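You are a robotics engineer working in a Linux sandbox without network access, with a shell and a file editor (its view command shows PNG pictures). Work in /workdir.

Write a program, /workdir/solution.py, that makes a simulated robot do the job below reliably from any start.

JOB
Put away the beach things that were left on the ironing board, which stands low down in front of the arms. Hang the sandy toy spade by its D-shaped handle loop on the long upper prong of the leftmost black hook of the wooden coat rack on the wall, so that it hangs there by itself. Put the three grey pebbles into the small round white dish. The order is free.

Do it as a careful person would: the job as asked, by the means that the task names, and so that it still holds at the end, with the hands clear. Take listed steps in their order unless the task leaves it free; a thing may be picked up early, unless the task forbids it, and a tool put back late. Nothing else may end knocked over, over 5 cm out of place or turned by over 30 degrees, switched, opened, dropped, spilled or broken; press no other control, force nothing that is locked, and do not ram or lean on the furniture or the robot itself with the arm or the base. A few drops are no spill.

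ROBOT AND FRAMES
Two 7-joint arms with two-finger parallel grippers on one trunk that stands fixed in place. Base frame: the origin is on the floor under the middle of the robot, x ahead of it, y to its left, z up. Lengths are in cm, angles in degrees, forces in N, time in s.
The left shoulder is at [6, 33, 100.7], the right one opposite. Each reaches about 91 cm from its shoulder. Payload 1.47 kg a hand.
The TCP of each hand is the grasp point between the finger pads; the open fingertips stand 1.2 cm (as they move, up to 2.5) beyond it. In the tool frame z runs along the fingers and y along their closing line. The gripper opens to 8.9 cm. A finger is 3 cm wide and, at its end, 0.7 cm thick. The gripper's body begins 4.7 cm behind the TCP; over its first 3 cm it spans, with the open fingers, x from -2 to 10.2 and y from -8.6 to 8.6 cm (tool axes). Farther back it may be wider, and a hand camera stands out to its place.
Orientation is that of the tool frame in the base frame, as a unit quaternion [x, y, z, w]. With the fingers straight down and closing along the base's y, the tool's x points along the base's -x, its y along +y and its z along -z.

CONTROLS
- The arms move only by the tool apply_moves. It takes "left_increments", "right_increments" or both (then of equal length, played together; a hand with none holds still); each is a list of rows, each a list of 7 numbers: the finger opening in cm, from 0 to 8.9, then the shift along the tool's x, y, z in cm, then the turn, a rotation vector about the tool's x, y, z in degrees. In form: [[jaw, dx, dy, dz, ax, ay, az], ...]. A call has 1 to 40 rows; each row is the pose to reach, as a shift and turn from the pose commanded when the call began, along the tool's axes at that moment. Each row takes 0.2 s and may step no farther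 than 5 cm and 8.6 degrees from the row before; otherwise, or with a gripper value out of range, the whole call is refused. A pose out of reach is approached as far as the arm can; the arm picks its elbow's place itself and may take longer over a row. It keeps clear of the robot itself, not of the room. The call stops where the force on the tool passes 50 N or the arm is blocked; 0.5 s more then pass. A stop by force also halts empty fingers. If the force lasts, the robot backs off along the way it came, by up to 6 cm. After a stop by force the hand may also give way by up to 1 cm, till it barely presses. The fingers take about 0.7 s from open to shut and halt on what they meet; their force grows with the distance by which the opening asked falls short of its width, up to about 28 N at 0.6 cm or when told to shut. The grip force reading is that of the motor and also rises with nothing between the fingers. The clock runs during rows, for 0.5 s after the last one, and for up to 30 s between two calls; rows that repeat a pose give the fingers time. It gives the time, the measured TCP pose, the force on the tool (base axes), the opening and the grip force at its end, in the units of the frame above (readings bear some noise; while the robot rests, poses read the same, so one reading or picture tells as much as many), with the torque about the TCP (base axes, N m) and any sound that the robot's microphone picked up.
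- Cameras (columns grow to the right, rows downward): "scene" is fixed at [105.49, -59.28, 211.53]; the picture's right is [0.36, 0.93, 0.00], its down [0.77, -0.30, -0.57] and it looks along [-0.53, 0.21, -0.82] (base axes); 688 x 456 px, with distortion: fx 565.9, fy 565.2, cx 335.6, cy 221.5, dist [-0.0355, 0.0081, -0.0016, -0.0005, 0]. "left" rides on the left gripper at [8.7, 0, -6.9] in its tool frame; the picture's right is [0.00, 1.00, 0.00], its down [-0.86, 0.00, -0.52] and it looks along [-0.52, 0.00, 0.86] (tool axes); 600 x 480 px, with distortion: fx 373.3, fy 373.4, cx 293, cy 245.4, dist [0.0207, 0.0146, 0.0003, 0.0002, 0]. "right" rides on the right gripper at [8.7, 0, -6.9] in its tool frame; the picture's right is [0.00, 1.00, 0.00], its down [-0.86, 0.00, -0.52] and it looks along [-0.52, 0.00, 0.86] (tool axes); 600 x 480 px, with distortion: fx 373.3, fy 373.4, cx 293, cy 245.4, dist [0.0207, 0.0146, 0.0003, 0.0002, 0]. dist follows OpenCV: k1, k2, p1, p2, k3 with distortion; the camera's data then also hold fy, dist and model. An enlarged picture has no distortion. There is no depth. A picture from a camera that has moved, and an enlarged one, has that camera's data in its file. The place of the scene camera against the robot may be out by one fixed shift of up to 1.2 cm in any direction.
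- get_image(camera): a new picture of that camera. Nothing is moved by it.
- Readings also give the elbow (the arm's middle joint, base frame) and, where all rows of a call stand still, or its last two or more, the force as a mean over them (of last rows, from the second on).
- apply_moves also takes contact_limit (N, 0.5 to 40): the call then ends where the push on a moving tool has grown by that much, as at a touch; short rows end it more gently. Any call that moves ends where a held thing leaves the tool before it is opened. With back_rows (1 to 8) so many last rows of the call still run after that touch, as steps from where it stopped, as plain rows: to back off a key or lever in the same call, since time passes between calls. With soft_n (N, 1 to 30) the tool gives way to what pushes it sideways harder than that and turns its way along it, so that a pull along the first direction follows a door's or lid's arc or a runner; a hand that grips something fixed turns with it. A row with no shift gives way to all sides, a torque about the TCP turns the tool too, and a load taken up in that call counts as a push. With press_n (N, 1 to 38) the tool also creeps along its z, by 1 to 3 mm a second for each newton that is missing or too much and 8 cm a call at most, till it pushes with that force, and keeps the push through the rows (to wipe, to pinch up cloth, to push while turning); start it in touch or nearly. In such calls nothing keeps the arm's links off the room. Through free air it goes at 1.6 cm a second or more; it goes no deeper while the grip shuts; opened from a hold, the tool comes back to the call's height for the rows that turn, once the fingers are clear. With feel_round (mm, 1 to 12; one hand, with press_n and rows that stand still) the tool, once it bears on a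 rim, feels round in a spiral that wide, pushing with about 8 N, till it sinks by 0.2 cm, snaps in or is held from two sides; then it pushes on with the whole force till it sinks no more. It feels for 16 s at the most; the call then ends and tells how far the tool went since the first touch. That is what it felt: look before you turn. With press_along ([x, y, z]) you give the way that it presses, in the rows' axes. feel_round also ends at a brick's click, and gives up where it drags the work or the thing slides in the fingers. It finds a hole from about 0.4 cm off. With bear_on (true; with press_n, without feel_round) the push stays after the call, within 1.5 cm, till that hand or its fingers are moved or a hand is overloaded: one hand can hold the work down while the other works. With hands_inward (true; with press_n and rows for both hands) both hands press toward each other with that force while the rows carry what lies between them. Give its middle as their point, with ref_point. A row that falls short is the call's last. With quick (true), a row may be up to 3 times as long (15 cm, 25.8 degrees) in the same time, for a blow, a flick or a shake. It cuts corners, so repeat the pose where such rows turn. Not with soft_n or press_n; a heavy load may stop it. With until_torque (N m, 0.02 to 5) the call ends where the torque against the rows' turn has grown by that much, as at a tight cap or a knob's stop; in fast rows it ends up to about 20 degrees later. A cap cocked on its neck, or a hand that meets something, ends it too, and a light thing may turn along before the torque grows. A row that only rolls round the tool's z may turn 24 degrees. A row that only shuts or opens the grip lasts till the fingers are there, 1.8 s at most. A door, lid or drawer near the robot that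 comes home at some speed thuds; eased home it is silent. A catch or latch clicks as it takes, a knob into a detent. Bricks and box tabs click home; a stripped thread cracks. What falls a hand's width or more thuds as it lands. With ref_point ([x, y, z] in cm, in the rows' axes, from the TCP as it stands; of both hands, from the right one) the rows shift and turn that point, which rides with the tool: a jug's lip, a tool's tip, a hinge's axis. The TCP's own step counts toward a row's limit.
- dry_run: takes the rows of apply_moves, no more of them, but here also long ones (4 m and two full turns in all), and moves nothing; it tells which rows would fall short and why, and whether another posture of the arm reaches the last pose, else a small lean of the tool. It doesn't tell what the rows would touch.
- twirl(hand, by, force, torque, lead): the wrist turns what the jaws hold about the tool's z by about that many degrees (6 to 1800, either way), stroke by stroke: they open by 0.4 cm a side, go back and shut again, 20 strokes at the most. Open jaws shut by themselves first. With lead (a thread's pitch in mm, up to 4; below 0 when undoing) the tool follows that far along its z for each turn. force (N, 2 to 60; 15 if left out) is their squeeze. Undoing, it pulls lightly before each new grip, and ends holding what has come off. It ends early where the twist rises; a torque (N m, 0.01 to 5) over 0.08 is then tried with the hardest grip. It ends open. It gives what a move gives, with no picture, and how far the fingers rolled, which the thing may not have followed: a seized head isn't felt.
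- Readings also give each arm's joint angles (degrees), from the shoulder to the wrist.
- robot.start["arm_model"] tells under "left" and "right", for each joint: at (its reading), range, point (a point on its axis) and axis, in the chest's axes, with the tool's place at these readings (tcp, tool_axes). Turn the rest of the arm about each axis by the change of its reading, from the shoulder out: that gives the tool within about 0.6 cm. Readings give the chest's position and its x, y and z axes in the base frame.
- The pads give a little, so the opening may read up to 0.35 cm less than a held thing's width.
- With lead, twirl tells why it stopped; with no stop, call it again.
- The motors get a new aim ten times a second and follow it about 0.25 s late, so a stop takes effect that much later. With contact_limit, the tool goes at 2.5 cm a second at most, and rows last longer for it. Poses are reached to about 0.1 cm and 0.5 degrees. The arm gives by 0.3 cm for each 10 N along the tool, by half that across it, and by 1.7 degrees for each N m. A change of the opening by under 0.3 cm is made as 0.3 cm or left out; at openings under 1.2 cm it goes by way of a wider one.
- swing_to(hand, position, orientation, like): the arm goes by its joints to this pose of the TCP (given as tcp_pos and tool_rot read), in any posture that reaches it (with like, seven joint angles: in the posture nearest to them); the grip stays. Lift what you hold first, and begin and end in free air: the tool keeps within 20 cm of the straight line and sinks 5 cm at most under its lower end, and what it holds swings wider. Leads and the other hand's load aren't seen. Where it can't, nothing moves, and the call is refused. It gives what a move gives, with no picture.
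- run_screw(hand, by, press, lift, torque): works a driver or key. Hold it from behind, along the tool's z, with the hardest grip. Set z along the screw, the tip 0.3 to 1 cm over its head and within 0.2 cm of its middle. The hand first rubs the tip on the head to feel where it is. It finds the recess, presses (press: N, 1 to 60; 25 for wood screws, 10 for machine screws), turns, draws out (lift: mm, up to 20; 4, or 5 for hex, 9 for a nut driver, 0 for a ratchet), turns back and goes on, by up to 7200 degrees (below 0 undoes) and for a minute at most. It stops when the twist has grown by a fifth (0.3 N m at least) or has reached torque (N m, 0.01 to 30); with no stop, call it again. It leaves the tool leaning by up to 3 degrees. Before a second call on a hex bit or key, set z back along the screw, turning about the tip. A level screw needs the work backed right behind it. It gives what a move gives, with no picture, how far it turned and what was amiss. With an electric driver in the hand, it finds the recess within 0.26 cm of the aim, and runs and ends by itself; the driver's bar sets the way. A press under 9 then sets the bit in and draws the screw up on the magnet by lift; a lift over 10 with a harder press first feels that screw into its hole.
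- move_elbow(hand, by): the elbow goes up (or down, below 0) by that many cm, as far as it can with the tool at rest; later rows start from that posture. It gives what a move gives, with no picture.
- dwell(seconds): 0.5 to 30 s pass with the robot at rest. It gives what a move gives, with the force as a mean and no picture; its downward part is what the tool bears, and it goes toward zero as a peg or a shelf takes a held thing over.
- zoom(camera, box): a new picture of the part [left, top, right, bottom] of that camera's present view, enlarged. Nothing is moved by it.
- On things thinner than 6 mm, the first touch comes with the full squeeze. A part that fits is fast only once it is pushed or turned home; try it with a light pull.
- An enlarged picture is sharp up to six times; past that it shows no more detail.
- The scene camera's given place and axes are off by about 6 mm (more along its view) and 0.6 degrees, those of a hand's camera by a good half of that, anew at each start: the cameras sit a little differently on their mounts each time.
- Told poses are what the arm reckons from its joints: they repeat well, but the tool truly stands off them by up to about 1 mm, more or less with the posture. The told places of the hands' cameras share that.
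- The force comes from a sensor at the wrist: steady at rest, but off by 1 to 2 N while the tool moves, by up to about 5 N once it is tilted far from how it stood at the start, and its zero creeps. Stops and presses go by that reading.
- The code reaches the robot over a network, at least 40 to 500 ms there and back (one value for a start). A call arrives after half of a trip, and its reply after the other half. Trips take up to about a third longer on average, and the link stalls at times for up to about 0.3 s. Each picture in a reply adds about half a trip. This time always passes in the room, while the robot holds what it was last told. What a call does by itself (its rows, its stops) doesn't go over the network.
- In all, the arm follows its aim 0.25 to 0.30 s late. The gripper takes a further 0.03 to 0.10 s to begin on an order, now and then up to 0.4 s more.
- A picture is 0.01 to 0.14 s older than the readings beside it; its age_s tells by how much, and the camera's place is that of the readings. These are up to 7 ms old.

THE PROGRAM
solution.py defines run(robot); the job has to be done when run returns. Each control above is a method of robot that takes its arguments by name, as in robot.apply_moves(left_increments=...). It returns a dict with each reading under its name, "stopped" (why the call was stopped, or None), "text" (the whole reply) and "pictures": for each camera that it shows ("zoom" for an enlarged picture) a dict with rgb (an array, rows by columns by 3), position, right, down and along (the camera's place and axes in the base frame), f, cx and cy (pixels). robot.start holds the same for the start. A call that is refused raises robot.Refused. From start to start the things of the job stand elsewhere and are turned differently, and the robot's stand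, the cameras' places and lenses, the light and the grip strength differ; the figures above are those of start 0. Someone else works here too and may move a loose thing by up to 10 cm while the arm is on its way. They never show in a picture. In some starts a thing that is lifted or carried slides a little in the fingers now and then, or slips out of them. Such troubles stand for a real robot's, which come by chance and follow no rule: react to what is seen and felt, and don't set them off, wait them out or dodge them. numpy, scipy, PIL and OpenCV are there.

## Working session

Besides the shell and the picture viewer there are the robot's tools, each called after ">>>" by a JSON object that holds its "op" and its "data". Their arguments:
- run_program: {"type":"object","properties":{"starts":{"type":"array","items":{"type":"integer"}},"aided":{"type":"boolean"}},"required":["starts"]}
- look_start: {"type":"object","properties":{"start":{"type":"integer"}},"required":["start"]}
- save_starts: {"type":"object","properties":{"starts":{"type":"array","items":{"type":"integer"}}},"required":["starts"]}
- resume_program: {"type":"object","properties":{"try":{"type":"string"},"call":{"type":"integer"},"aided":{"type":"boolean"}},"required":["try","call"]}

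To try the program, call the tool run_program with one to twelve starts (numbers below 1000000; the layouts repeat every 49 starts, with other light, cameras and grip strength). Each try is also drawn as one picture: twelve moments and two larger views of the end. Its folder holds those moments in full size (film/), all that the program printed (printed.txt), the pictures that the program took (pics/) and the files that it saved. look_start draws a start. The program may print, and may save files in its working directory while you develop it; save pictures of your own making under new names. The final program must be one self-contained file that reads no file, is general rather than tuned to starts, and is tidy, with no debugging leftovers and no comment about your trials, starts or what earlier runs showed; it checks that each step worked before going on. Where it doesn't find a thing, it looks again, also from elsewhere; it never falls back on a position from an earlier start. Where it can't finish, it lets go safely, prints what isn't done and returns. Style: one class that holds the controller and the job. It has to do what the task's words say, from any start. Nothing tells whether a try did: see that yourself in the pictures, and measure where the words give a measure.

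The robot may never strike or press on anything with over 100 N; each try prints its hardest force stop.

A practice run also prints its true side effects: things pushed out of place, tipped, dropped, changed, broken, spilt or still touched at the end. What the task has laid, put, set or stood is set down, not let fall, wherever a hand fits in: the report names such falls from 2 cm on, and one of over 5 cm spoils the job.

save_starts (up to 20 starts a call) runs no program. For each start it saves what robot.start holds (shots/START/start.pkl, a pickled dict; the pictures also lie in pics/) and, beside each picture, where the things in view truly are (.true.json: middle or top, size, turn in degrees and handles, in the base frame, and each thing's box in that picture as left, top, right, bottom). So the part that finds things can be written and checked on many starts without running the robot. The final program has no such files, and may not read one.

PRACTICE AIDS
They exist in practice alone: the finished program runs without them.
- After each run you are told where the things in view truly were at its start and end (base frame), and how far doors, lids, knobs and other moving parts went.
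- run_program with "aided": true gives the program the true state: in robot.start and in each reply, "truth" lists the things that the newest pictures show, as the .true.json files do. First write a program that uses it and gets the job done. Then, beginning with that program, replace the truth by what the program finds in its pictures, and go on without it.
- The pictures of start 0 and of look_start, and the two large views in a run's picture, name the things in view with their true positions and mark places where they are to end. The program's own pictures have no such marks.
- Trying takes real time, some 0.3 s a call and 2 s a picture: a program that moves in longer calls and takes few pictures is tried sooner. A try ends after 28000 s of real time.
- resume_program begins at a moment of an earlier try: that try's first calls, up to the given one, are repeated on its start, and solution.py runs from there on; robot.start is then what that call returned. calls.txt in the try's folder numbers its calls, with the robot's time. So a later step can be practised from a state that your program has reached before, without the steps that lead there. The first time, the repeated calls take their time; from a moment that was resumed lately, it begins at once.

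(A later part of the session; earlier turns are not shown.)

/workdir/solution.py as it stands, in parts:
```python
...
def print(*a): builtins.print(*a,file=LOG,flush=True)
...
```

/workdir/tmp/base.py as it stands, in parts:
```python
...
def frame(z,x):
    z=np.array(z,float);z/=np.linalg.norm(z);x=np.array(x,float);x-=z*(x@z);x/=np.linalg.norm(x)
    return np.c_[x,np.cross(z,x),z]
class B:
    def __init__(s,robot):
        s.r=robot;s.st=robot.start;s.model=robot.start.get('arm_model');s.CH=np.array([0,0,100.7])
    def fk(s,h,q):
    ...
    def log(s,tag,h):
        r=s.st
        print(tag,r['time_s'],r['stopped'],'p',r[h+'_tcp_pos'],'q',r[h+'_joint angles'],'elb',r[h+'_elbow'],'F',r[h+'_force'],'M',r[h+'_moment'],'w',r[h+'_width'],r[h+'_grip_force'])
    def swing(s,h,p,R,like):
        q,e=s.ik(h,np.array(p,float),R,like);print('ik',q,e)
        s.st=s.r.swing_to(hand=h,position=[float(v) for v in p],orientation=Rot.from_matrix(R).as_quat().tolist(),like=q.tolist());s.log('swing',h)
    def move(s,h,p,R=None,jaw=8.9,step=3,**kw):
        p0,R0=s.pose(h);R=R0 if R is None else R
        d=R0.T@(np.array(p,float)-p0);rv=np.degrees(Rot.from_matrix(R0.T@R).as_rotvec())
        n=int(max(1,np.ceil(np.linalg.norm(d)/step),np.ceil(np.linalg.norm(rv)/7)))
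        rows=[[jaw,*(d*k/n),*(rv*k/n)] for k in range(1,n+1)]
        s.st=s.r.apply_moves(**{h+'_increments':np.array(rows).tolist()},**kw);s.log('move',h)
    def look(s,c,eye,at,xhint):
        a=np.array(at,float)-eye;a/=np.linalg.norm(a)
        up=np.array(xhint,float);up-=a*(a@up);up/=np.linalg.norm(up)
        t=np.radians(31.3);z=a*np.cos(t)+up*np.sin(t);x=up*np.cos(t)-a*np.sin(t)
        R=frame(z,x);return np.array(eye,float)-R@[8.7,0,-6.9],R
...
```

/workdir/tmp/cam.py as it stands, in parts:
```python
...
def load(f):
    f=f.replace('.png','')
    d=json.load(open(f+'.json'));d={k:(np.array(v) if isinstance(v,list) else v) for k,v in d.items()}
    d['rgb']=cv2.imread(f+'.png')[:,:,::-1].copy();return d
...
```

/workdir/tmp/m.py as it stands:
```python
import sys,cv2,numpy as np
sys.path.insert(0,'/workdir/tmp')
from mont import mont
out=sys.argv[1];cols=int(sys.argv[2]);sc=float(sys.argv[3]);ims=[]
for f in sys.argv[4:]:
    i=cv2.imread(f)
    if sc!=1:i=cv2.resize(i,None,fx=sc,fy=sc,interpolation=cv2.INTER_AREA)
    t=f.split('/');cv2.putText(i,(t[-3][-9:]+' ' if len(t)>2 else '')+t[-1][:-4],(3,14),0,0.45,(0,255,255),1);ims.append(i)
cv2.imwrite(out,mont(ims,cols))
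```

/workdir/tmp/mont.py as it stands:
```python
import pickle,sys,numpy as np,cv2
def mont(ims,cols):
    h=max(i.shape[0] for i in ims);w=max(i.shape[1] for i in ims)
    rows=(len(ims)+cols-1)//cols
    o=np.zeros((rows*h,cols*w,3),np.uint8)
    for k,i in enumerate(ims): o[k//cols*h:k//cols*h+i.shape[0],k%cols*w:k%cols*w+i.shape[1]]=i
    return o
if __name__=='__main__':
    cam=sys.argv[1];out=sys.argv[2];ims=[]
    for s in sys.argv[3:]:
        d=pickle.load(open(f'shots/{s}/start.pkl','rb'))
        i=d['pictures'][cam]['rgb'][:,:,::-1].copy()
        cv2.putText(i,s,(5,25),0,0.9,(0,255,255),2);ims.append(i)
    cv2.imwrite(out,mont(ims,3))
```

>>> {"op": "run_program", "data": {"starts": [4,14,8,19,36,6,1,17,39,45], "aided": true}}

```text
start 4: the program crashed; ended at 49 s after 28 calls; force stops 0; side effects: none; picture: runs/011_start4/film.png
truly, at the start (base frame, cm): sand spade middle [60.0, -1.5, 88.7], turned 0.0 degrees; left coat rack hook top [40.0, -59.5, 161.8], turned 180.0 degrees; beach pebble middle [84.2, -5.0, 88.8], turned 63.0 degrees; ramekin middle [72.2, 9.2, 90.0], turned -83.0 degrees; beach pebble middle [54.5, 25.1, 88.8], turned 82.0 degrees; beach pebble middle [73.5, -20.0, 88.8], turned 160.0 degrees; right key safe code wheel middle [53.6, -58.3, 128.5], turned to 0.0 degrees (shut 0.0, open 324.0); key safe door middle [58.0, -58.4, 120.2], turned to -0.0 degrees (shut 0.0, open 95.0); middle key safe code wheel middle [58.0, -58.3, 128.5], turned to 0.0 degrees (shut 0.0, open 324.0); spare key middle [56.4, -61.8, 116.1], turned -90.0 degrees; shoe dryer wall switch middle [31.4, -63.6, 99.7], turned to 7.0 degrees (shut -7.0, open 7.0); left key safe code wheel middle [62.4, -58.3, 128.5], turned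 to 0.0 degrees (shut 0.0, open 324.0)
truly, at the end (base frame, cm): sand spade middle [60.0, -1.5, 88.7], turned 0.0 degrees; left coat rack hook top [40.0, -59.5, 161.8], turned 180.0 degrees; beach pebble middle [84.2, -5.0, 88.8], turned 63.0 degrees; ramekin middle [72.2, 9.2, 90.0], turned -83.0 degrees; beach pebble middle [54.5, 25.1, 88.8], turned 82.0 degrees; beach pebble middle [73.5, -20.0, 88.8], turned 160.0 degrees; right key safe code wheel middle [53.6, -58.3, 128.5], turned to 0.0 degrees (shut 0.0, open 324.0); middle key safe code wheel middle [58.0, -58.3, 128.5], turned to 0.0 degrees (shut 0.0, open 324.0); left key safe code wheel middle [62.4, -58.3, 128.5], turned to 0.0 degrees (shut 0.0, open 324.0); key safe door middle [58.0, -58.4, 120.2], turned to -0.0 degrees (shut 0.0, open 95.0); spare key middle [56.4, -61.8, 116.1], turned -90.0 degrees
truly, parts that move: right key safe code wheel turns from 0 (shut) to 324 (open) degrees: 0 at the start, 0 to 0 on the way, 0 at the end; key safe door turns from 0 (shut) to 95 (open) degrees: -0 at the start, -0 to -0 on the way, -0 at the end; middle key safe code wheel turns from 0 (shut) to 324 (open) degrees: 0 at the start, 0 to 0 on the way, 0 at the end; shoe dryer wall switch turns from -7 (shut) to 7 (open) degrees: 7 at the start, 7 to 7 on the way, 7 at the end; left key safe code wheel turns from 0 (shut) to 324 (open) degrees: 0 at the start, 0 to 0 on the way, 0 at the end; fuse box oven breaker turns from -28 (shut) to 28 (open) degrees: 28 at the start, 28 to 28 on the way, 28 at the end
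Traceback (most recent call last):
  File "solution.py", line 144, in run
    def run(robot): J(robot).run()
                    ~~~~~~~~~~~~^^
  File "solution.py", line 141, in run
    s.spade()
    ~~~~~~~^^
  File "solution.py", line 110, in spade
    s.move(h,p,R,pace=.5,touch=4,tag='down');s.move(h,jaw=0,tag='shut');s.see(h)
    ~~~~~~^^^^^^^^^^^^^^^^^^^^^^^^^^^^^^^^^^
  File "solution.py", line 37, in move
    s.st=s.r.apply_moves(**{h+'_increments':np.array(rows).tolist()},**({'contact_limit':touch} if touch else {}))
         ~~~~~~~~~~~~~~~^^^^^^^^^^^^^^^^^^^^^^^^^^^^^^^^^^^^^^^^^^^^^^^^^^^^^^^^^^^^^^^^^^^^^^^^^^^^^^^^^^^^^^^^^^
Refused: row 1 steps farther than a row can; nothing moved

start 14: the program ran to its end; ended at 180 s after 106 calls; force stops 0; side effects: none; picture: runs/011_start14/film.png
truly, at the start (base frame, cm): sand spade middle [50.0, -16.5, 88.7], turned 0.0 degrees; left coat rack hook top [30.0, -74.5, 161.8], turned 180.0 degrees; beach pebble middle [63.4, -14.6, 88.8], turned -43.0 degrees; ramekin middle [72.2, -25.0, 90.0], turned 153.0 degrees; beach pebble middle [45.7, 4.9, 88.8], turned 98.0 degrees; beach pebble middle [60.4, -32.0, 88.8], turned 65.0 degrees; right key safe code wheel middle [43.6, -73.3, 128.5], turned to 0.0 degrees (shut 0.0, open 324.0); key safe door middle [48.0, -73.4, 120.2], turned to -0.0 degrees (shut 0.0, open 95.0); middle key safe code wheel middle [48.0, -73.3, 128.5], turned to 0.0 degrees (shut 0.0, open 324.0)
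truly, at the end (base frame, cm): sand spade middle [29.9, -68.9, 148.0], turned -1.0 degrees; left coat rack hook top [30.0, -74.5, 161.8], turned 180.0 degrees; beach pebble middle [73.6, -24.6, 89.4], turned 7.0 degrees; ramekin middle [72.3, -24.7, 90.0], turned 155.0 degrees; beach pebble middle [70.6, -24.8, 90.2], turned 11.0 degrees; beach pebble middle [73.0, -22.6, 90.3], turned -17.0 degrees; right key safe code wheel middle [43.6, -73.3, 128.5], turned to 0.0 degrees (shut 0.0, open 324.0); key safe door middle [48.0, -73.4, 120.2], turned to -0.0 degrees (shut 0.0, open 95.0); middle key safe code wheel middle [48.0, -73.3, 128.5], turned to 0.0 degrees (shut 0.0, open 324.0); left key safe code wheel middle [52.4, -73.3, 128.5], turned to 0.0 degrees (shut 0.0, open 324.0)
truly, parts that move: right key safe code wheel turns from 0 (shut) to 324 (open) degrees: 0 at the start, 0 to 0 on the way, 0 at the end; key safe door turns from 0 (shut) to 95 (open) degrees: -0 at the start, -0 to -0 on the way, -0 at the end; middle key safe code wheel turns from 0 (shut) to 324 (open) degrees: 0 at the start, 0 to 0 on the way, 0 at the end; left key safe code wheel turns from 0 (shut) to 324 (open) degrees: 0 at the start, 0 to 0 on the way, 0 at the end

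start 8: the program ran to its end; ended at 254 s after 116 calls; force stops 0; side effects: none; picture: runs/011_start8/film.png
truly, at the start (base frame, cm): sand spade middle [60.0, -6.5, 88.7], turned 0.0 degrees; left coat rack hook top [40.0, -64.5, 161.8], turned 180.0 degrees; beach pebble middle [87.1, -8.3, 88.8], turned -161.0 degrees; ramekin middle [82.6, 6.7, 90.0], turned 76.0 degrees; beach pebble middle [71.9, 19.5, 88.8], turned -5.0 degrees; beach pebble middle [83.6, -16.2, 88.8], turned -7.0 degrees; right key safe code wheel middle [53.6, -63.3, 128.5], turned to 0.0 degrees (shut 0.0, open 324.0); key safe door middle [58.0, -63.4, 120.2], turned to -0.0 degrees (shut 0.0, open 95.0); middle key safe code wheel middle [58.0, -63.3, 128.5], turned to 0.0 degrees (shut 0.0, open 324.0); left key safe code wheel middle [62.4, -63.3, 128.5], turned to 0.0 degrees (shut 0.0, open 324.0)
truly, at the end (base frame, cm): sand spade middle [40.1, -58.6, 148.1], turned -4.0 degrees; left coat rack hook top [40.0, -64.5, 161.8], turned 180.0 degrees; beach pebble middle [83.8, 6.4, 89.4], turned 165.0 degrees; ramekin middle [82.6, 6.8, 90.0], turned 77.0 degrees; beach pebble middle [80.7, 6.8, 89.9], turned -35.0 degrees; beach pebble middle [83.8, 6.5, 91.1], turned -15.0 degrees; right key safe code wheel middle [53.6, -63.3, 128.5], turned to 0.0 degrees (shut 0.0, open 324.0); key safe door middle [58.0, -63.4, 120.2], turned to -0.0 degrees (shut 0.0, open 95.0); middle key safe code wheel middle [58.0, -63.3, 128.5], turned to 0.0 degrees (shut 0.0, open 324.0); left key safe code wheel middle [62.4, -63.3, 128.5], turned to 0.0 degrees (shut 0.0, open 324.0)
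truly, parts that move: right key safe code wheel turns from 0 (shut) to 324 (open) degrees: 0 at the start, 0 to 0 on the way, 0 at the end; key safe door turns from 0 (shut) to 95 (open) degrees: -0 at the start, -0 to -0 on the way, -0 at the end; middle key safe code wheel turns from 0 (shut) to 324 (open) degrees: 0 at the start, 0 to 0 on the way, 0 at the end; left key safe code wheel turns from 0 (shut) to 324 (open) degrees: 0 at the start, 0 to 0 on the way, 0 at the end

start 19: the program crashed; ended at 53 s after 28 calls; force stops 0; side effects: none; picture: runs/011_start19/film.png
truly, at the start (base frame, cm): sand spade middle [60.0, -1.5, 88.7], turned 0.0 degrees; left coat rack hook top [40.0, -59.5, 161.8], turned 180.0 degrees; beach pebble middle [72.8, -9.3, 88.8], turned -79.0 degrees; ramekin middle [80.7, 19.0, 90.0], turned -91.0 degrees; beach pebble middle [85.2, 8.2, 88.8], turned -99.0 degrees; beach pebble middle [86.7, -6.5, 88.8], turned -148.0 degrees; right key safe code wheel middle [53.6, -58.3, 128.5], turned to 0.0 degrees (shut 0.0, open 324.0); key safe door middle [58.0, -58.4, 120.2], turned to -0.0 degrees (shut 0.0, open 95.0); middle key safe code wheel middle [58.0, -58.3, 128.5], turned to 0.0 degrees (shut 0.0, open 324.0); left key safe code wheel middle [62.4, -58.3, 128.5], turned to 0.0 degrees (shut 0.0, open 324.0)
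truly, at the end (base frame, cm): sand spade middle [60.0, -1.5, 88.7], turned 0.0 degrees; left coat rack hook top [40.0, -59.5, 161.8], turned 180.0 degrees; beach pebble middle [72.8, -9.3, 88.8], turned -79.0 degrees; ramekin middle [80.7, 19.0, 90.0], turned -91.0 degrees; beach pebble middle [85.2, 8.2, 88.8], turned -99.0 degrees; beach pebble middle [86.7, -6.5, 88.8], turned -148.0 degrees; right key safe code wheel middle [53.6, -58.3, 128.5], turned to 0.0 degrees (shut 0.0, open 324.0); middle key safe code wheel middle [58.0, -58.3, 128.5], turned to 0.0 degrees (shut 0.0, open 324.0); left key safe code wheel middle [62.4, -58.3, 128.5], turned to 0.0 degrees (shut 0.0, open 324.0); key safe door middle [58.0, -58.4, 120.2], turned to -0.0 degrees (shut 0.0, open 95.0)
truly, parts that move: right key safe code wheel turns from 0 (shut) to 324 (open) degrees: 0 at the start, 0 to 0 on the way, 0 at the end; key safe door turns from 0 (shut) to 95 (open) degrees: -0 at the start, -0 to -0 on the way, -0 at the end; middle key safe code wheel turns from 0 (shut) to 324 (open) degrees: 0 at the start, 0 to 0 on the way, 0 at the end; left key safe code wheel turns from 0 (shut) to 324 (open) degrees: 0 at the start, 0 to 0 on the way, 0 at the end
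Traceback (most recent call last):
  File "solution.py", line 144, in run
    def run(robot): J(robot).run()
                    ~~~~~~~~~~~~^^
  File "solution.py", line 141, in run
    s.spade()
    ~~~~~~~^^
  File "solution.py", line 110, in spade
    s.move(h,p,R,pace=.5,touch=4,tag='down');s.move(h,jaw=0,tag='shut');s.see(h)
    ~~~~~~^^^^^^^^^^^^^^^^^^^^^^^^^^^^^^^^^^
  File "solution.py", line 37, in move
    s.st=s.r.apply_moves(**{h+'_increments':np.array(rows).tolist()},**({'contact_limit':touch} if touch else {}))
         ~~~~~~~~~~~~~~~^^^^^^^^^^^^^^^^^^^^^^^^^^^^^^^^^^^^^^^^^^^^^^^^^^^^^^^^^^^^^^^^^^^^^^^^^^^^^^^^^^^^^^^^^^
Refused: row 1 steps farther than a row can; nothing moved

start 36: the program ran to its end; ended at 186 s after 92 calls; force stops 0; side effects: none; picture: runs/011_start36/film.png
truly, at the start (base frame, cm): sand spade middle [50.0, -6.5, 88.7], turned 0.0 degrees; left coat rack hook top [30.0, -64.5, 161.8], turned 180.0 degrees; beach pebble middle [42.7, -23.0, 88.8], turned -94.0 degrees; ramekin middle [72.3, -7.8, 90.0], turned 106.0 degrees; beach pebble middle [77.3, 14.5, 88.8], turned -116.0 degrees; beach pebble middle [66.1, -18.4, 88.8], turned 141.0 degrees; right key safe code wheel middle [43.6, -63.3, 128.5], turned to 0.0 degrees (shut 0.0, open 324.0); key safe door middle [48.0, -63.4, 120.2], turned to -0.0 degrees (shut 0.0, open 95.0); middle key safe code wheel middle [48.0, -63.3, 128.5], turned to 0.0 degrees (shut 0.0, open 324.0); left key safe code wheel middle [52.4, -63.3, 128.5], turned to 0.0 degrees (shut 0.0, open 324.0)
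truly, at the end (base frame, cm): sand spade middle [29.9, -58.5, 148.1], turned 1.0 degrees; left coat rack hook top [30.0, -64.5, 161.8], turned 180.0 degrees; beach pebble middle [73.8, -6.9, 89.4], turned -159.0 degrees; ramekin middle [72.7, -7.3, 90.0], turned 106.0 degrees; beach pebble middle [71.1, -6.3, 90.1], turned 165.0 degrees; beach pebble middle [74.2, -6.9, 91.4], turned -165.0 degrees; right key safe code wheel middle [43.6, -63.3, 128.5], turned to 0.0 degrees (shut 0.0, open 324.0); key safe door middle [48.0, -63.4, 120.2], turned to -0.0 degrees (shut 0.0, open 95.0); middle key safe code wheel middle [48.0, -63.3, 128.5], turned to 0.0 degrees (shut 0.0, open 324.0); left key safe code wheel middle [52.4, -63.3, 128.5], turned to 0.0 degrees (shut 0.0, open 324.0)
truly, parts that move: right key safe code wheel turns from 0 (shut) to 324 (open) degrees: 0 at the start, 0 to 0 on the way, 0 at the end; key safe door turns from 0 (shut) to 95 (open) degrees: -0 at the start, -0 to -0 on the way, -0 at the end; middle key safe code wheel turns from 0 (shut) to 324 (open) degrees: 0 at the start, 0 to 0 on the way, 0 at the end; left key safe code wheel turns from 0 (shut) to 324 (open) degrees: 0 at the start, 0 to 0 on the way, 0 at the end

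start 6: the program ran to its end; ended at 227 s after 110 calls; force stops 0; side effects: none; picture: runs/011_start6/film.png
truly, at the start (base frame, cm): sand spade middle [45.0, -11.5, 88.7], turned 0.0 degrees; left coat rack hook top [25.0, -69.5, 161.8], turned 180.0 degrees; beach pebble middle [54.8, -25.0, 88.8], turned -156.0 degrees; ramekin middle [69.5, -26.4, 90.0], turned -46.0 degrees; beach pebble middle [70.8, 19.4, 88.8], turned -72.0 degrees; beach pebble middle [64.8, -15.9, 88.8], turned 104.0 degrees; right key safe code wheel middle [38.6, -68.3, 128.5], turned to 0.0 degrees (shut 0.0, open 324.0); key safe door middle [43.0, -68.4, 120.2], turned to -0.0 degrees (shut 0.0, open 95.0); middle key safe code wheel middle [43.0, -68.3, 128.5], turned to 0.0 degrees (shut 0.0, open 324.0); left key safe code wheel middle [47.4, -68.3, 128.5], turned to 0.0 degrees (shut 0.0, open 324.0)
truly, at the end (base frame, cm): sand spade middle [25.0, -63.4, 148.1], turned 0.0 degrees; left coat rack hook top [25.0, -69.5, 161.8], turned 180.0 degrees; ramekin middle [69.8, -26.4, 90.0], turned -47.0 degrees; beach pebble middle [68.0, -27.0, 90.0], turned -4.0 degrees; beach pebble middle [71.1, -25.8, 91.0], turned 14.0 degrees; right key safe code wheel middle [38.6, -68.3, 128.5], turned to 0.0 degrees (shut 0.0, open 324.0); key safe door middle [43.0, -68.4, 120.2], turned to -0.0 degrees (shut 0.0, open 95.0); middle key safe code wheel middle [43.0, -68.3, 128.5], turned to 0.0 degrees (shut 0.0, open 324.0); left key safe code wheel middle [47.4, -68.3, 128.5], turned to 0.0 degrees (shut 0.0, open 324.0)
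truly, parts that move: right key safe code wheel turns from 0 (shut) to 324 (open) degrees: 0 at the start, 0 to 0 on the way, 0 at the end; key safe door turns from 0 (shut) to 95 (open) degrees: -0 at the start, -0 to -0 on the way, -0 at the end; middle key safe code wheel turns from 0 (shut) to 324 (open) degrees: 0 at the start, 0 to 0 on the way, 0 at the end; left key safe code wheel turns from 0 (shut) to 324 (open) degrees: 0 at the start, 0 to 0 on the way, 0 at the end

start 1: the program ran to its end; ended at 164 s after 91 calls; force stops 0; side effects: none; picture: runs/011_start1/film.png
truly, at the start (base frame, cm): sand spade middle [50.0, -1.5, 88.7], turned 0.0 degrees; left coat rack hook top [30.0, -59.5, 161.8], turned 180.0 degrees; beach pebble middle [59.7, -4.7, 88.8], turned -143.0 degrees; ramekin middle [69.1, -2.1, 90.0], turned 17.0 degrees; beach pebble middle [75.9, 16.1, 88.8], turned 179.0 degrees; beach pebble middle [74.0, -18.1, 88.8], turned -160.0 degrees; right key safe code wheel middle [43.6, -58.3, 128.5], turned to 0.0 degrees (shut 0.0, open 324.0); key safe door middle [48.0, -58.4, 120.2], turned to -0.0 degrees (shut 0.0, open 95.0); middle key safe code wheel middle [48.0, -58.3, 128.5], turned to 0.0 degrees (shut 0.0, open 324.0); left key safe code wheel middle [52.4, -58.3, 128.5], turned to 0.0 degrees (shut 0.0, open 324.0)
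truly, at the end (base frame, cm): sand spade middle [30.0, -60.7, 145.8], turned -4.0 degrees; left coat rack hook top [30.0, -59.5, 161.8], turned 180.0 degrees; beach pebble middle [69.8, 3.6, 89.3], turned 47.0 degrees; ramekin middle [70.4, 4.9, 90.0], turned 17.0 degrees; beach pebble middle [69.1, 6.4, 89.8], turned -167.0 degrees; beach pebble middle [72.3, 6.3, 90.1], turned 138.0 degrees; ironing board middle [60.0, 3.0, 43.9], turned -90.0 degrees
truly, parts that move: right key safe code wheel turns from 0 (shut) to 324 (open) degrees: 0 at the start, 0 to 0 on the way, 0 at the end; key safe door turns from 0 (shut) to 95 (open) degrees: -0 at the start, -0 to -0 on the way, -0 at the end; middle key safe code wheel turns from 0 (shut) to 324 (open) degrees: 0 at the start, 0 to 0 on the way, 0 at the end; left key safe code wheel turns from 0 (shut) to 324 (open) degrees: 0 at the start, 0 to 0 on the way, 0 at the end

start 17: the program ran to its end; ended at 169 s after 106 calls; force stops 0; side effects: none; picture: runs/011_start17/film.png
truly, at the start (base frame, cm): sand spade middle [45.0, -21.5, 88.7], turned 0.0 degrees; left coat rack hook top [25.0, -79.5, 161.8], turned 180.0 degrees; beach pebble middle [72.3, -32.2, 88.8], turned -102.0 degrees; ramekin middle [61.1, -17.3, 90.0], turned 11.0 degrees; beach pebble middle [48.3, 11.2, 88.8], turned 29.0 degrees; beach pebble middle [63.3, -30.2, 88.8], turned 174.0 degrees
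truly, at the end (base frame, cm): sand spade middle [25.0, -73.6, 148.1], turned -3.0 degrees; left coat rack hook top [25.0, -79.5, 161.8], turned 180.0 degrees; beach pebble middle [62.5, -16.9, 89.4], turned -162.0 degrees; ramekin middle [61.4, -17.3, 90.0], turned 12.0 degrees; beach pebble middle [59.6, -18.1, 90.0], turned 5.0 degrees; beach pebble middle [60.5, -15.2, 89.8], turned -173.0 degrees
truly, parts that move: right key safe code wheel turns from 0 (shut) to 324 (open) degrees: 0 at the start, 0 to 0 on the way, 0 at the end; middle key safe code wheel turns from 0 (shut) to 324 (open) degrees: 0 at the start, 0 to 0 on the way, 0 at the end; left key safe code wheel turns from 0 (shut) to 324 (open) degrees: 0 at the start, 0 to 0 on the way, 0 at the end; key safe door turns from 0 (shut) to 95 (open) degrees: -0 at the start, -0 to -0 on the way, -0 at the end

start 39: the program ran to its end; ended at 221 s after 119 calls; force stops 0; side effects: none; picture: runs/011_start39/film.png
truly, at the start (base frame, cm): sand spade middle [55.0, -1.5, 88.7], turned 0.0 degrees; left coat rack hook top [35.0, -59.5, 161.8], turned 180.0 degrees; beach pebble middle [74.5, 0.1, 88.8], turned 89.0 degrees; ramekin middle [74.1, 21.8, 90.0], turned -72.0 degrees; beach pebble middle [80.3, -1.9, 88.8], turned -134.0 degrees; beach pebble middle [70.0, -21.0, 88.8], turned -114.0 degrees; right key safe code wheel middle [48.6, -58.3, 128.5], turned to 0.0 degrees (shut 0.0, open 324.0); key safe door middle [53.0, -58.4, 120.2], turned to -0.0 degrees (shut 0.0, open 95.0); middle key safe code wheel middle [53.0, -58.3, 128.5], turned to 0.0 degrees (shut 0.0, open 324.0); left key safe code wheel middle [57.4, -58.3, 128.5], turned to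 0.0 degrees (shut 0.0, open 324.0)
truly, at the end (base frame, cm): sand spade middle [38.1, -53.6, 148.2], turned -29.0 degrees; left coat rack hook top [35.0, -59.5, 161.8], turned 180.0 degrees; beach pebble middle [74.2, 21.5, 89.4], turned 163.0 degrees; ramekin middle [74.3, 21.8, 90.0], turned -74.0 degrees; beach pebble middle [73.4, 23.7, 90.1], turned -145.0 degrees; beach pebble middle [75.2, 21.7, 91.0], turned 171.0 degrees; right key safe code wheel middle [48.6, -58.3, 128.5], turned to 0.0 degrees (shut 0.0, open 324.0); key safe door middle [53.0, -58.4, 120.2], turned to -0.0 degrees (shut 0.0, open 95.0); middle key safe code wheel middle [53.0, -58.3, 128.5], turned to 0.0 degrees (shut 0.0, open 324.0); left key safe code wheel middle [57.4, -58.3, 128.5], turned to 0.0 degrees (shut 0.0, open 324.0)
truly, parts that move: right key safe code wheel turns from 0 (shut) to 324 (open) degrees: 0 at the start, 0 to 0 on the way, 0 at the end; key safe door turns from 0 (shut) to 95 (open) degrees: -0 at the start, -0 to -0 on the way, -0 at the end; middle key safe code wheel turns from 0 (shut) to 324 (open) degrees: 0 at the start, 0 to 0 on the way, 0 at the end; left key safe code wheel turns from 0 (shut) to 324 (open) degrees: 0 at the start, 0 to 0 on the way, 0 at the end

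start 45: the program ran to its end; ended at 166 s after 91 calls; force stops 0; side effects: none; picture: runs/011_start45/film.png
truly, at the start (base frame, cm): sand spade middle [50.0, -6.5, 88.7], turned 0.0 degrees; left coat rack hook top [30.0, -64.5, 161.8], turned 180.0 degrees; beach pebble middle [66.6, 1.2, 88.8], turned -46.0 degrees; ramekin middle [71.9, -12.9, 90.0], turned 178.0 degrees; beach pebble middle [61.4, 28.6, 88.8], turned -152.0 degrees; beach pebble middle [66.1, -24.6, 88.8], turned 114.0 degrees; right key safe code wheel middle [43.6, -63.3, 128.5], turned to 0.0 degrees (shut 0.0, open 324.0); key safe door middle [48.0, -63.4, 120.2], turned to -0.0 degrees (shut 0.0, open 95.0); middle key safe code wheel middle [48.0, -63.3, 128.5], turned to 0.0 degrees (shut 0.0, open 324.0); left key safe code wheel middle [52.4, -63.3, 128.5], turned to 0.0 degrees (shut 0.0, open 324.0)
truly, at the end (base frame, cm): sand spade middle [30.0, -58.7, 148.1], turned 3.0 degrees; left coat rack hook top [30.0, -64.5, 161.8], turned 180.0 degrees; beach pebble middle [71.2, -13.0, 89.4], turned -83.0 degrees; ramekin middle [71.8, -12.5, 90.0], turned 177.0 degrees; beach pebble middle [71.5, -11.7, 91.1], turned 148.0 degrees; beach pebble middle [73.3, -11.3, 91.9], turned -168.0 degrees; right key safe code wheel middle [43.6, -63.3, 128.5], turned to 0.0 degrees (shut 0.0, open 324.0); key safe door middle [48.0, -63.4, 120.2], turned to -0.0 degrees (shut 0.0, open 95.0); middle key safe code wheel middle [48.0, -63.3, 128.5], turned to 0.0 degrees (shut 0.0, open 324.0); left key safe code wheel middle [52.4, -63.3, 128.5], turned to 0.0 degrees (shut 0.0, open 324.0)
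truly, parts that move: right key safe code wheel turns from 0 (shut) to 324 (open) degrees: 0 at the start, 0 to 0 on the way, 0 at the end; key safe door turns from 0 (shut) to 95 (open) degrees: -0 at the start, -0 to -0 on the way, -0 at the end; middle key safe code wheel turns from 0 (shut) to 324 (open) degrees: 0 at the start, 0 to 0 on the way, 0 at the end; left key safe code wheel turns from 0 (shut) to 324 (open) degrees: 0 at the start, 0 to 0 on the way, 0 at the end
```

```bash
cd /workdir; ls runs/011_start1; for s in 4 19; do echo == $s; cut -c1-200 runs/011_start$s/log.txt; done; for s in 14 8 36 6 1 17 39 45; do echo == $s; grep -E 'MOVED|LOST|stopped|ound|^  +(right|left) ' runs/011_start$s/log.txt | grep -v TOUCH | cut -c1-260; grep -E '^   [a-h] in' runs/011_start$s/log.txt | awk '{$2="";$3="";print}' | cut -d']' -f1 | tr '\n' '|'; echo; grep -E '^  in hand' runs/011_start$s/log.txt | cut -c11-40| tr '\n' '|'; echo; done
```

```text
calls.txt
film
film.png
log.txt
meta.pkl
pics
printed.txt
solution.py
== 4
   right 42.3  [ 50.23 -29.   139.33] err 45.00 q [  28   48   36   21 -142  141   54] w 4.99 0.0 []
== 19
   right 46.5  [ 50.2  -28.62 138.66] err 44.25 q [  23   48   53   26 -155  146   53] w 5.0 0.0 []
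== 14
  over right 116.3 stopped in row 5 (right hand): the held thing left the tool; the commanded pose is now the measured one [53.8  -4.63 95.96] err 26.92 q [ 11  18  22  97  -7  67 -34] w 0.0 22.4 []
LOST {'name': 'beach pebble', 'centre': [49.9, -4.6, 88.8], 'size': [4.2, 3.2, 1.8], 'yaw': 126.0, 'tilt': 0, 'foot_top_z': [87.9, 89.7]}
a   [-6.52 0.11 -1.2 |b   [-6.53 0.05 -1.27|d   [-6.77 0.06 -0.78|e   [-6.77 0.04 -0.84|f   [-6.74 0.06 -0.77|g   [-6.8 0.01 -0.9 |h   [-12.46 -0.04 13.72|
[ 0.02 -0.06  1.67] -43.0 0|[ 0.1  -0.11  1.73] 1|[ 0.04 -0.06  1.74] 98.0 0|[0.07 0.01 1.87] 122.0 0|[-0.12 -0.12  1.78] 1|[ 0.   -0.07  1.64] 66.0 0|[-0.16 -0.16  1.64] 0|
== 8
a   [-6.52 0.06 -1.17|b   [-6.47 0.03 -1.17|d   [-6.59 0.05 -1.17|e   [-6.68 0.04 -1.21|f   [-6.65 0.01 -1.11|g   [-6.66 0.01 -1.16|h   [-12.21 -0.03 13.37|
[-0.93  0.02  1.7 ] -161.0 0|[-0.08 -0.    1.87] -151.0 0|[-0.22 -0.14  1.8 ] 20|[ 0.02 -0.01  1.69] -5.0 0|[ 0.05 -0.09  1.71] 30|[-0.63 -0.    1.88] -5.0 0|[-0.55 -0.02  1.93] 23.0 0|[-0.55  0.06  1.9 ] 13|
== 36
a   [-6.54 -0.01 -1.28|b   [-6.54 -0. -1.32|d   [-6.52 -0.01 -1.28|e   [-6.53 0.01 -1.31|f   [-6.57 0. -1.22|g   [-6.53 -0.02 -1.28|h   [-12.06 0.11 13.51|
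[0.02 0.07 1.75] -94.0 0|[-0.03  0.04  1.72] 9|[-0.65  0.32  1.91] -119.0 0|[-0.61  0.32  1.85] 1|[0.01 0.   1.67] 140.0 0|[0.03 0.06 1.61] 10|
== 6
a   [-6.65 0.01 -1.21|b   [-6.64 -0.04 -1.2 |d   [-6.64 0.12 -1.14|e   [-6.68 0.11 -1.09|f   [-6.65 0.05 -1.12|g   [-6.7 0.05 -1.16|h   [-12.11 0.05 13.4 |
[0.02 0.05 1.78] -156.0 0|[-0.09  0.05  1.71] 1|[ 0.07 -0.07  1.73] -72.0 0|[0.17 0.02 1.77] -24.0 0|[0.14 0.18 1.83] 0|[-0.01  0.03  1.71] 99.0 0|[0.09 0.03 1.64] 0|
== 1
   right 104.4  [67.94  2.51 94.79] err 6.92 q [ 23  74  99  14 -95 103   9] w 4.05 0.0 []
   right 111.3  [ 35.67 -32.98 122.74] err 0.42 q [-50  70 156  88 -51 150  75] w 4.05 0.1 []
   right 163.4  [ 68.18   2.32 102.68] err 51.92 q [  33   64  140   -5 -141   99    1] w 3.92 0.0 []
a   [-6.53 -0.03 -1.23|b   [-6.54 0. -1.24|d   [-6.61 -0.06 -1.25|e   [-6.56 -0.05 -1.28|f   [-6.59 -0.02 -1.25|g   [-6.55 0.03 -1.26|h   [-12.04 -0.09 13.43|
[-0.02 -0.01  1.8 ] -143.0 0|[-0.01  0.01  1.75] 4|[-0.3  -0.06  1.83] 176.0 0|[-0.37  0.11  1.8 ] 5|[-0.09 -0.    1.79] -160.0 0|[-0.11 -0.25  1.89] 10|
== 17
MOVED {'name': 'beach pebble', 'centre': [68.7, -26.8, 88.8], 'size': [4.5, 3.4, 1.8], 'yaw': -103.0, 'tilt': 0, 'foot_top_z': [87.9, 89.7]}
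   right 117.2 stopped in row 4 (right hand): the held thing left the tool; the commanded pose is now the measured one [48.26 11.15 95.83] err 0.07 q [ 62  30 -22  80  11  72   8] w 0.0 20.9 []
LOST {'name': 'beach pebble', 'centre': [44.6, 9.7, 88.8], 'size': [4.2, 3.2, 1.8], 'yaw': 26.0, 'tilt': 0, 'foot_top_z': [87.9, 89.7]}
   right 126.6 stopped in row 4 (right hand): the held thing left the tool; the commanded pose is now the measured one [44.6   9.63 95.87] err 0.10 q [ 66  22 -22  92   8  68  15] w 0.0 22.3 []
LOST {'name': 'beach pebble', 'centre': [41.6, 9.3, 88.8], 'size': [4.2, 3.2, 1.8], 'yaw': 27.0, 'tilt': 0, 'foot_top_z': [87.9, 89.7]}
a   [-6.54 0. -1.31|b   [-6.58 0.03 -1.27|d   [-6.67 0.14 -1.14|e   [-6.69 0.09 -1.24|f   [-6.6 0.09 -1.24|g   [-6.69 0.07 -1.21|h   [-12.23 -0.01 13.49|
[0.03 0.02 1.64] -102.0 0|[ 0.07 -0.05  1.56] 1|[-0.05  0.01  1.7 ] 29.0 0|[-0.19 -0.02  1.65] 26.0 0|[-0.01 -0.06  1.66] 26.0 0|[ 0.03 -0.01  1.68] 0|[ 0.06 -0.01  1.74] 174.0 0|[ 0.04 -0.13  1.76] 0|
== 39
   left 122.9  [ 75.16  21.64 100.34] err 1.11 q [11 56 -5 28  4 91 -1] w 3.92 0.0 []
  over left 136.1 stopped in row 1 (left hand): the held thing left the tool; the commanded pose is now the measured one [79.81 -1.7  95.82] err 24.35 q [ 42  58 -22  50 -20  45  60] w 0.0 21.5 []
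   left 137.8  [ 79.79  -1.54 104.87] err 0.96 q [ 37  63 -20  25 -15  62  51] w 8.89 0.0 []
LOST {'name': 'beach pebble', 'centre': [79.7, -1.5, 88.8], 'size': [4.2, 3.2, 1.8], 'yaw': -156.0, 'tilt': 0, 'foot_top_z': [87.9, 89.7]}
a   [-6.53 -0.03 -1.27|b   [-6.61 -0.02 -1.36|d   [-6.58 0.02 -1.34|e   [-6.64 0.01 -1.31|f   [-6.62 -0.05 -1.32|g   [-6.61 0.03 -1.36|h   [-12.17 0.15 13.33|
[-0.35 -0.02  1.97] 89.0 0|[-0.33 -0.02  1.94] 10|[-1.24  0.29  1.64] -140.0 1|[-1.    0.2   1.78] -162.0 0|[-0.93  0.15  1.77] 35|[-0.03  0.09  1.75] -113.0 0|[-0.24  0.03  1.88] -157.0 0|[-0.24 -0.04  1.88] 5|
== 45
   right 106.3  [ 72.9  -12.62 101.36] err 1.91 q [ 20  58 -12  23  10  94  -2] w 3.96 0.0 []
a   [-6.57 0.01 -1.27|b   [-6.59 -0.01 -1.33|d   [-6.7 -0.03 -1.2 |e   [-6.77 0.03 -1.21|f   [-6.7 -0.01 -1.11|g   [-6.77 -0.01 -1.16|h   [-12.37 -0.15 13.41|
[-0.18 -0.06  1.85] -46.0 0|[-0.2  -0.13  1.81] 5|[ 0.04 -0.01  1.71] -153.0 0|[ 0.03 -0.04  1.77] 32|[-0.01  0.06  1.66] 114.0 0|[ 0.03 -0.01  1.64] 4|
```

```bash
cd /workdir; python3 tmp/m.py tmp/a.png 3 0.85 runs/011_start1/film/{06,07,11}_*.png runs/011_start39/film/{05,11}_*.png runs/011_start45/film/11_*.png; grep -A9 'seat' runs/011_start1/log.txt | cut -c1-170;  grep -A2 'seat' runs/011_start39/log.txt | cut -c1-170; grep -B3 -A8 'DISH' runs/011_start1/log.txt | cut -c1-170 | head -30
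```

```text
  seat right 72.1 stopped in row 6 (right hand): TOUCH [ 29.98 -53.55 155.16] err 0.73 q [-18 -34  12  99 -88  82  66] w 1.61 27.5 []
   g in hand [-6.55  0.03 -1.26] 0.0 68 [29.9, -53.2, 148.5]
   h in hand [-12.04  -0.09  13.43] 0.0 68 [29.9, -53.5, 148.1]
pebble ('beach pebble', 4.5) [59.7 -4.7 88.8] -143.0 -> right 38 0 0.01 (26, 5)
  down right 92.2  [59.73 -4.81 90.59] err 0.15 q [-18  86 107  81 -88 108  26] w 5.61 0.0 []
  shut right 94.1  [59.72 -4.8  90.6 ] err 0.02 q [-18  86 107  81 -88 108  26] w 3.41 27.6 []
  in hand [-0.02 -0.01  1.8 ] -143.0 0
  over right 97.9  [67.47  2.05 95.94] err 5.24 q [ 18  74  99  22 -93 105  11] w 3.41 27.6 []
  in hand [-0.01  0.01  1.75] 4
  set right 101.1 stopped in row 10 (right hand): TOUCH [68.03  2.55 94.87] err 6.13 q [ 19  75  99  21 -94 103  11] w 3.41 27.5 []
  seat right 74.9 stopped in row 5 (right hand): TOUCH [ 35.05 -53.54 155.23] err 0.77 q [ -91   41  145   97 -149  128   48] w 1.61 27.2 []
   g in hand [-6.61  0.03 -1.36] 0.0 68 [35.0, -53.1, 148.5]
   h in hand [-12.17   0.15  13.33] 0.0 67 [35.0, -53.4, 148.1]
```

View /workdir/tmp/a.png

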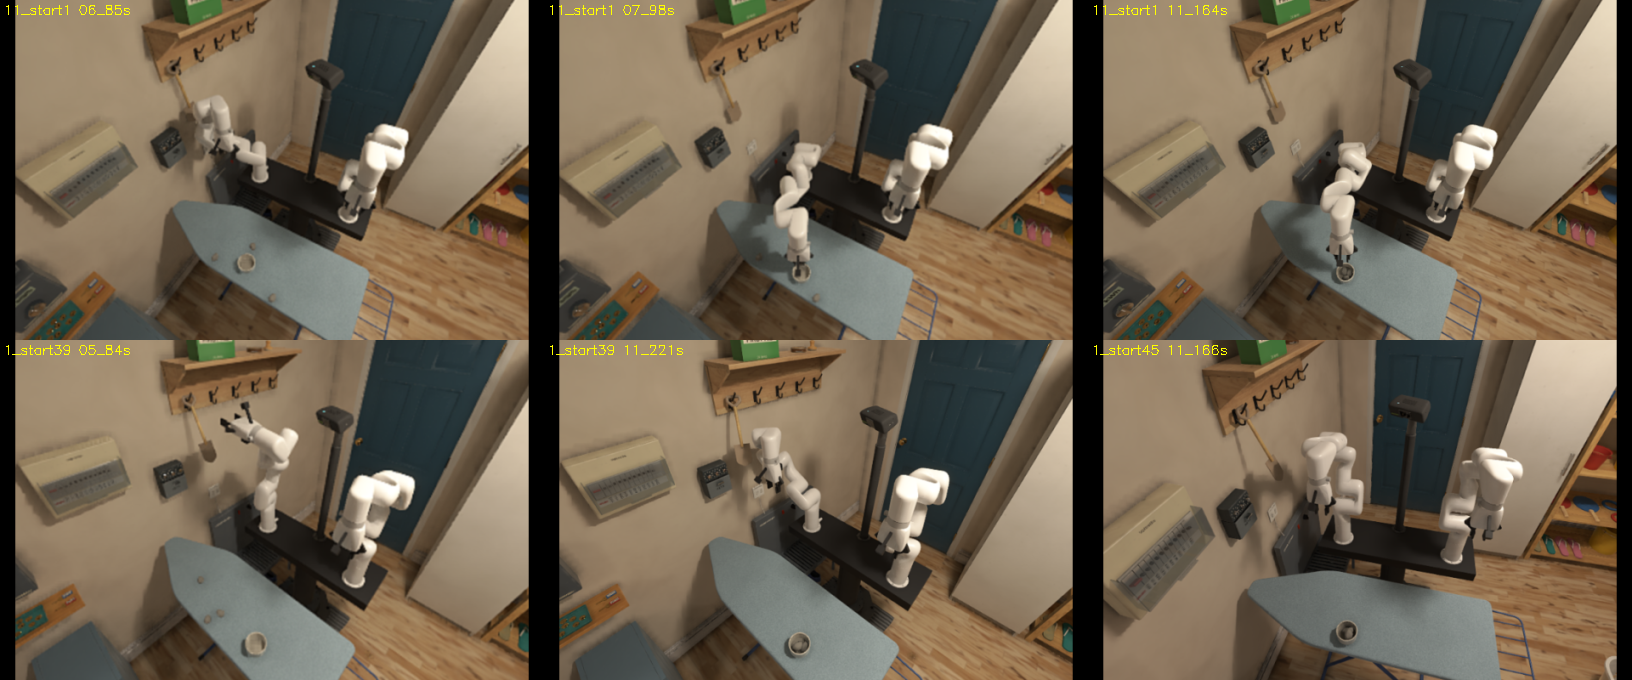

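```bash
cd /workdir; cat runs/011_start1/calls.txt | sed -n '40,50p' | tr '\n' ';'; cat tmp/base.py > solution.py; python3 - <<'E'
import pickle
S=pickle.load(open('/workdir/shots/1/start.pkl','rb'))
open('/workdir/solution.py','a').write('MODEL='+repr(S['arm_model'])+'''
def run(robot):
    b=B(robot);b.model=MODEL
    b.log('s','right')
    b.swing('right',[45,-22,125],frame([0,0,-1],[1,0,0]),[10,0,0,80,0,100,0])
    H=np.array([30,-59.5,158.5])
    p,R=b.look('right',H+[0,30,-6],H,[0,0,1])
    b.swing('right',p,R,[0,-20,0,90,-95,100,60])
    r=robot.zoom(camera='right',box=[173,150,413,342])
    p,R=b.look('right',H+[20,16,-4],H,[0,0,1])
    b.move('right',p,R)
    r=robot.zoom(camera='right',box=[173,150,413,342]);print([t for t in r['truth'] if 'spade' in t['name']])
''')
E
```

```text
40 72.3 s get_image;41 73.6 s apply_moves;42 75.0 s apply_moves;43 78.0 s apply_moves;44 78.2 s get_image;45 79.7 s apply_moves;46 84.9 s apply_moves;47 88.3 s apply_moves;48 88.5 s get_image;49 92.2 s apply_moves;50 94.1 s apply_moves;
```

>>> {"op": "resume_program", "data": {"try": "runs/011_start1", "call": 47, "aided": true}}

```text
start 1: the program crashed; ended at 92 s after 2 calls; force stops 0; side effects: none; picture: runs/012_start1/film.png
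truly, at the start (base frame, cm): sand spade middle [50.0, -1.5, 88.7], turned 0.0 degrees; left coat rack hook top [30.0, -59.5, 161.8], turned 180.0 degrees; beach pebble middle [59.7, -4.7, 88.8], turned -143.0 degrees; ramekin middle [69.1, -2.1, 90.0], turned 17.0 degrees; beach pebble middle [75.9, 16.1, 88.8], turned 179.0 degrees; beach pebble middle [74.0, -18.1, 88.8], turned -160.0 degrees; right key safe code wheel middle [43.6, -58.3, 128.5], turned to 0.0 degrees (shut 0.0, open 324.0); key safe door middle [48.0, -58.4, 120.2], turned to -0.0 degrees (shut 0.0, open 95.0); middle key safe code wheel middle [48.0, -58.3, 128.5], turned to 0.0 degrees (shut 0.0, open 324.0); left key safe code wheel middle [52.4, -58.3, 128.5], turned to 0.0 degrees (shut 0.0, open 324.0)
truly, at the end (base frame, cm): sand spade middle [30.0, -60.7, 145.8], turned -4.0 degrees; left coat rack hook top [30.0, -59.5, 161.8], turned 180.0 degrees; beach pebble middle [59.7, -4.7, 88.8], turned -143.0 degrees; ramekin middle [70.5, 5.0, 90.0], turned 16.0 degrees; beach pebble middle [75.9, 16.1, 88.8], turned 179.0 degrees; beach pebble middle [74.0, -18.1, 88.8], turned -160.0 degrees; right key safe code wheel middle [43.6, -58.3, 128.5], turned to 0.0 degrees (shut 0.0, open 324.0); middle key safe code wheel middle [48.0, -58.3, 128.5], turned to 0.0 degrees (shut 0.0, open 324.0); key safe door middle [48.0, -58.4, 120.2], turned to -0.0 degrees (shut 0.0, open 95.0); left key safe code wheel middle [52.4, -58.3, 128.5], turned to 0.0 degrees (shut 0.0, open 324.0)
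truly, parts that move: right key safe code wheel turns from 0 (shut) to 324 (open) degrees: 0 at the start, 0 to 0 on the way, 0 at the end; key safe door turns from 0 (shut) to 95 (open) degrees: -0 at the start, -0 to -0 on the way, -0 at the end; middle key safe code wheel turns from 0 (shut) to 324 (open) degrees: 0 at the start, 0 to 0 on the way, 0 at the end; left key safe code wheel turns from 0 (shut) to 324 (open) degrees: 0 at the start, 0 to 0 on the way, 0 at the end
s 88.3 None p [59.65, -4.7, 97.26] q [-14.4, 79.3, 111.0, 73.6, -85.0, 113.3, 24.4] elb [34.79, -35.3, 108.02] F [0.1, -0.2, -0.2] M [0.02, 0.02, 0.01] w 5.61 0.0
ik [ 12.33  -3.05   3.21  72.19   0.18 110.86  15.59] 0.0007223908901033656
swing 91.4 None p [44.96, -21.97, 125.02] q [3.8, -3.3, 11.1, 72.4, 0.9, 110.7, 15.1] elb [9.4, -31.8, 130.21] F [0.0, -0.1, -0.4] M [0.01, 0.01, -0.01] w 5.61 0.1
ik [   2.74  -43.35   14.67  132.35 -123.41   99.88   80.71] 0.0017180207269844425
Traceback (most recent call last):
  File "solution.py", line 56, in run
    b.swing('right',p,R,[0,-20,0,90,-95,100,60])
    ~~~~~~~^^^^^^^^^^^^^^^^^^^^^^^^^^^^^^^^^^^^^
  File "solution.py", line 34, in swing
    s.st=s.r.swing_to(hand=h,position=[float(v) for v in p],orientation=Rot.from_matrix(R).as_quat().tolist(),like=q.tolist());s.log('swing',h)
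         ~~~~~~~~~~~~^^^^^^^^^^^^^^^^^^^^^^^^^^^^^^^^^^^^^^^^^^^^^^^^^^^^^^^^^^^^^^^^^^^^^^^^^^^^^^^^^^^^^^^^^^^^^^^^^^^^^^^^^
Refused: it found no way there; nothing moved
```

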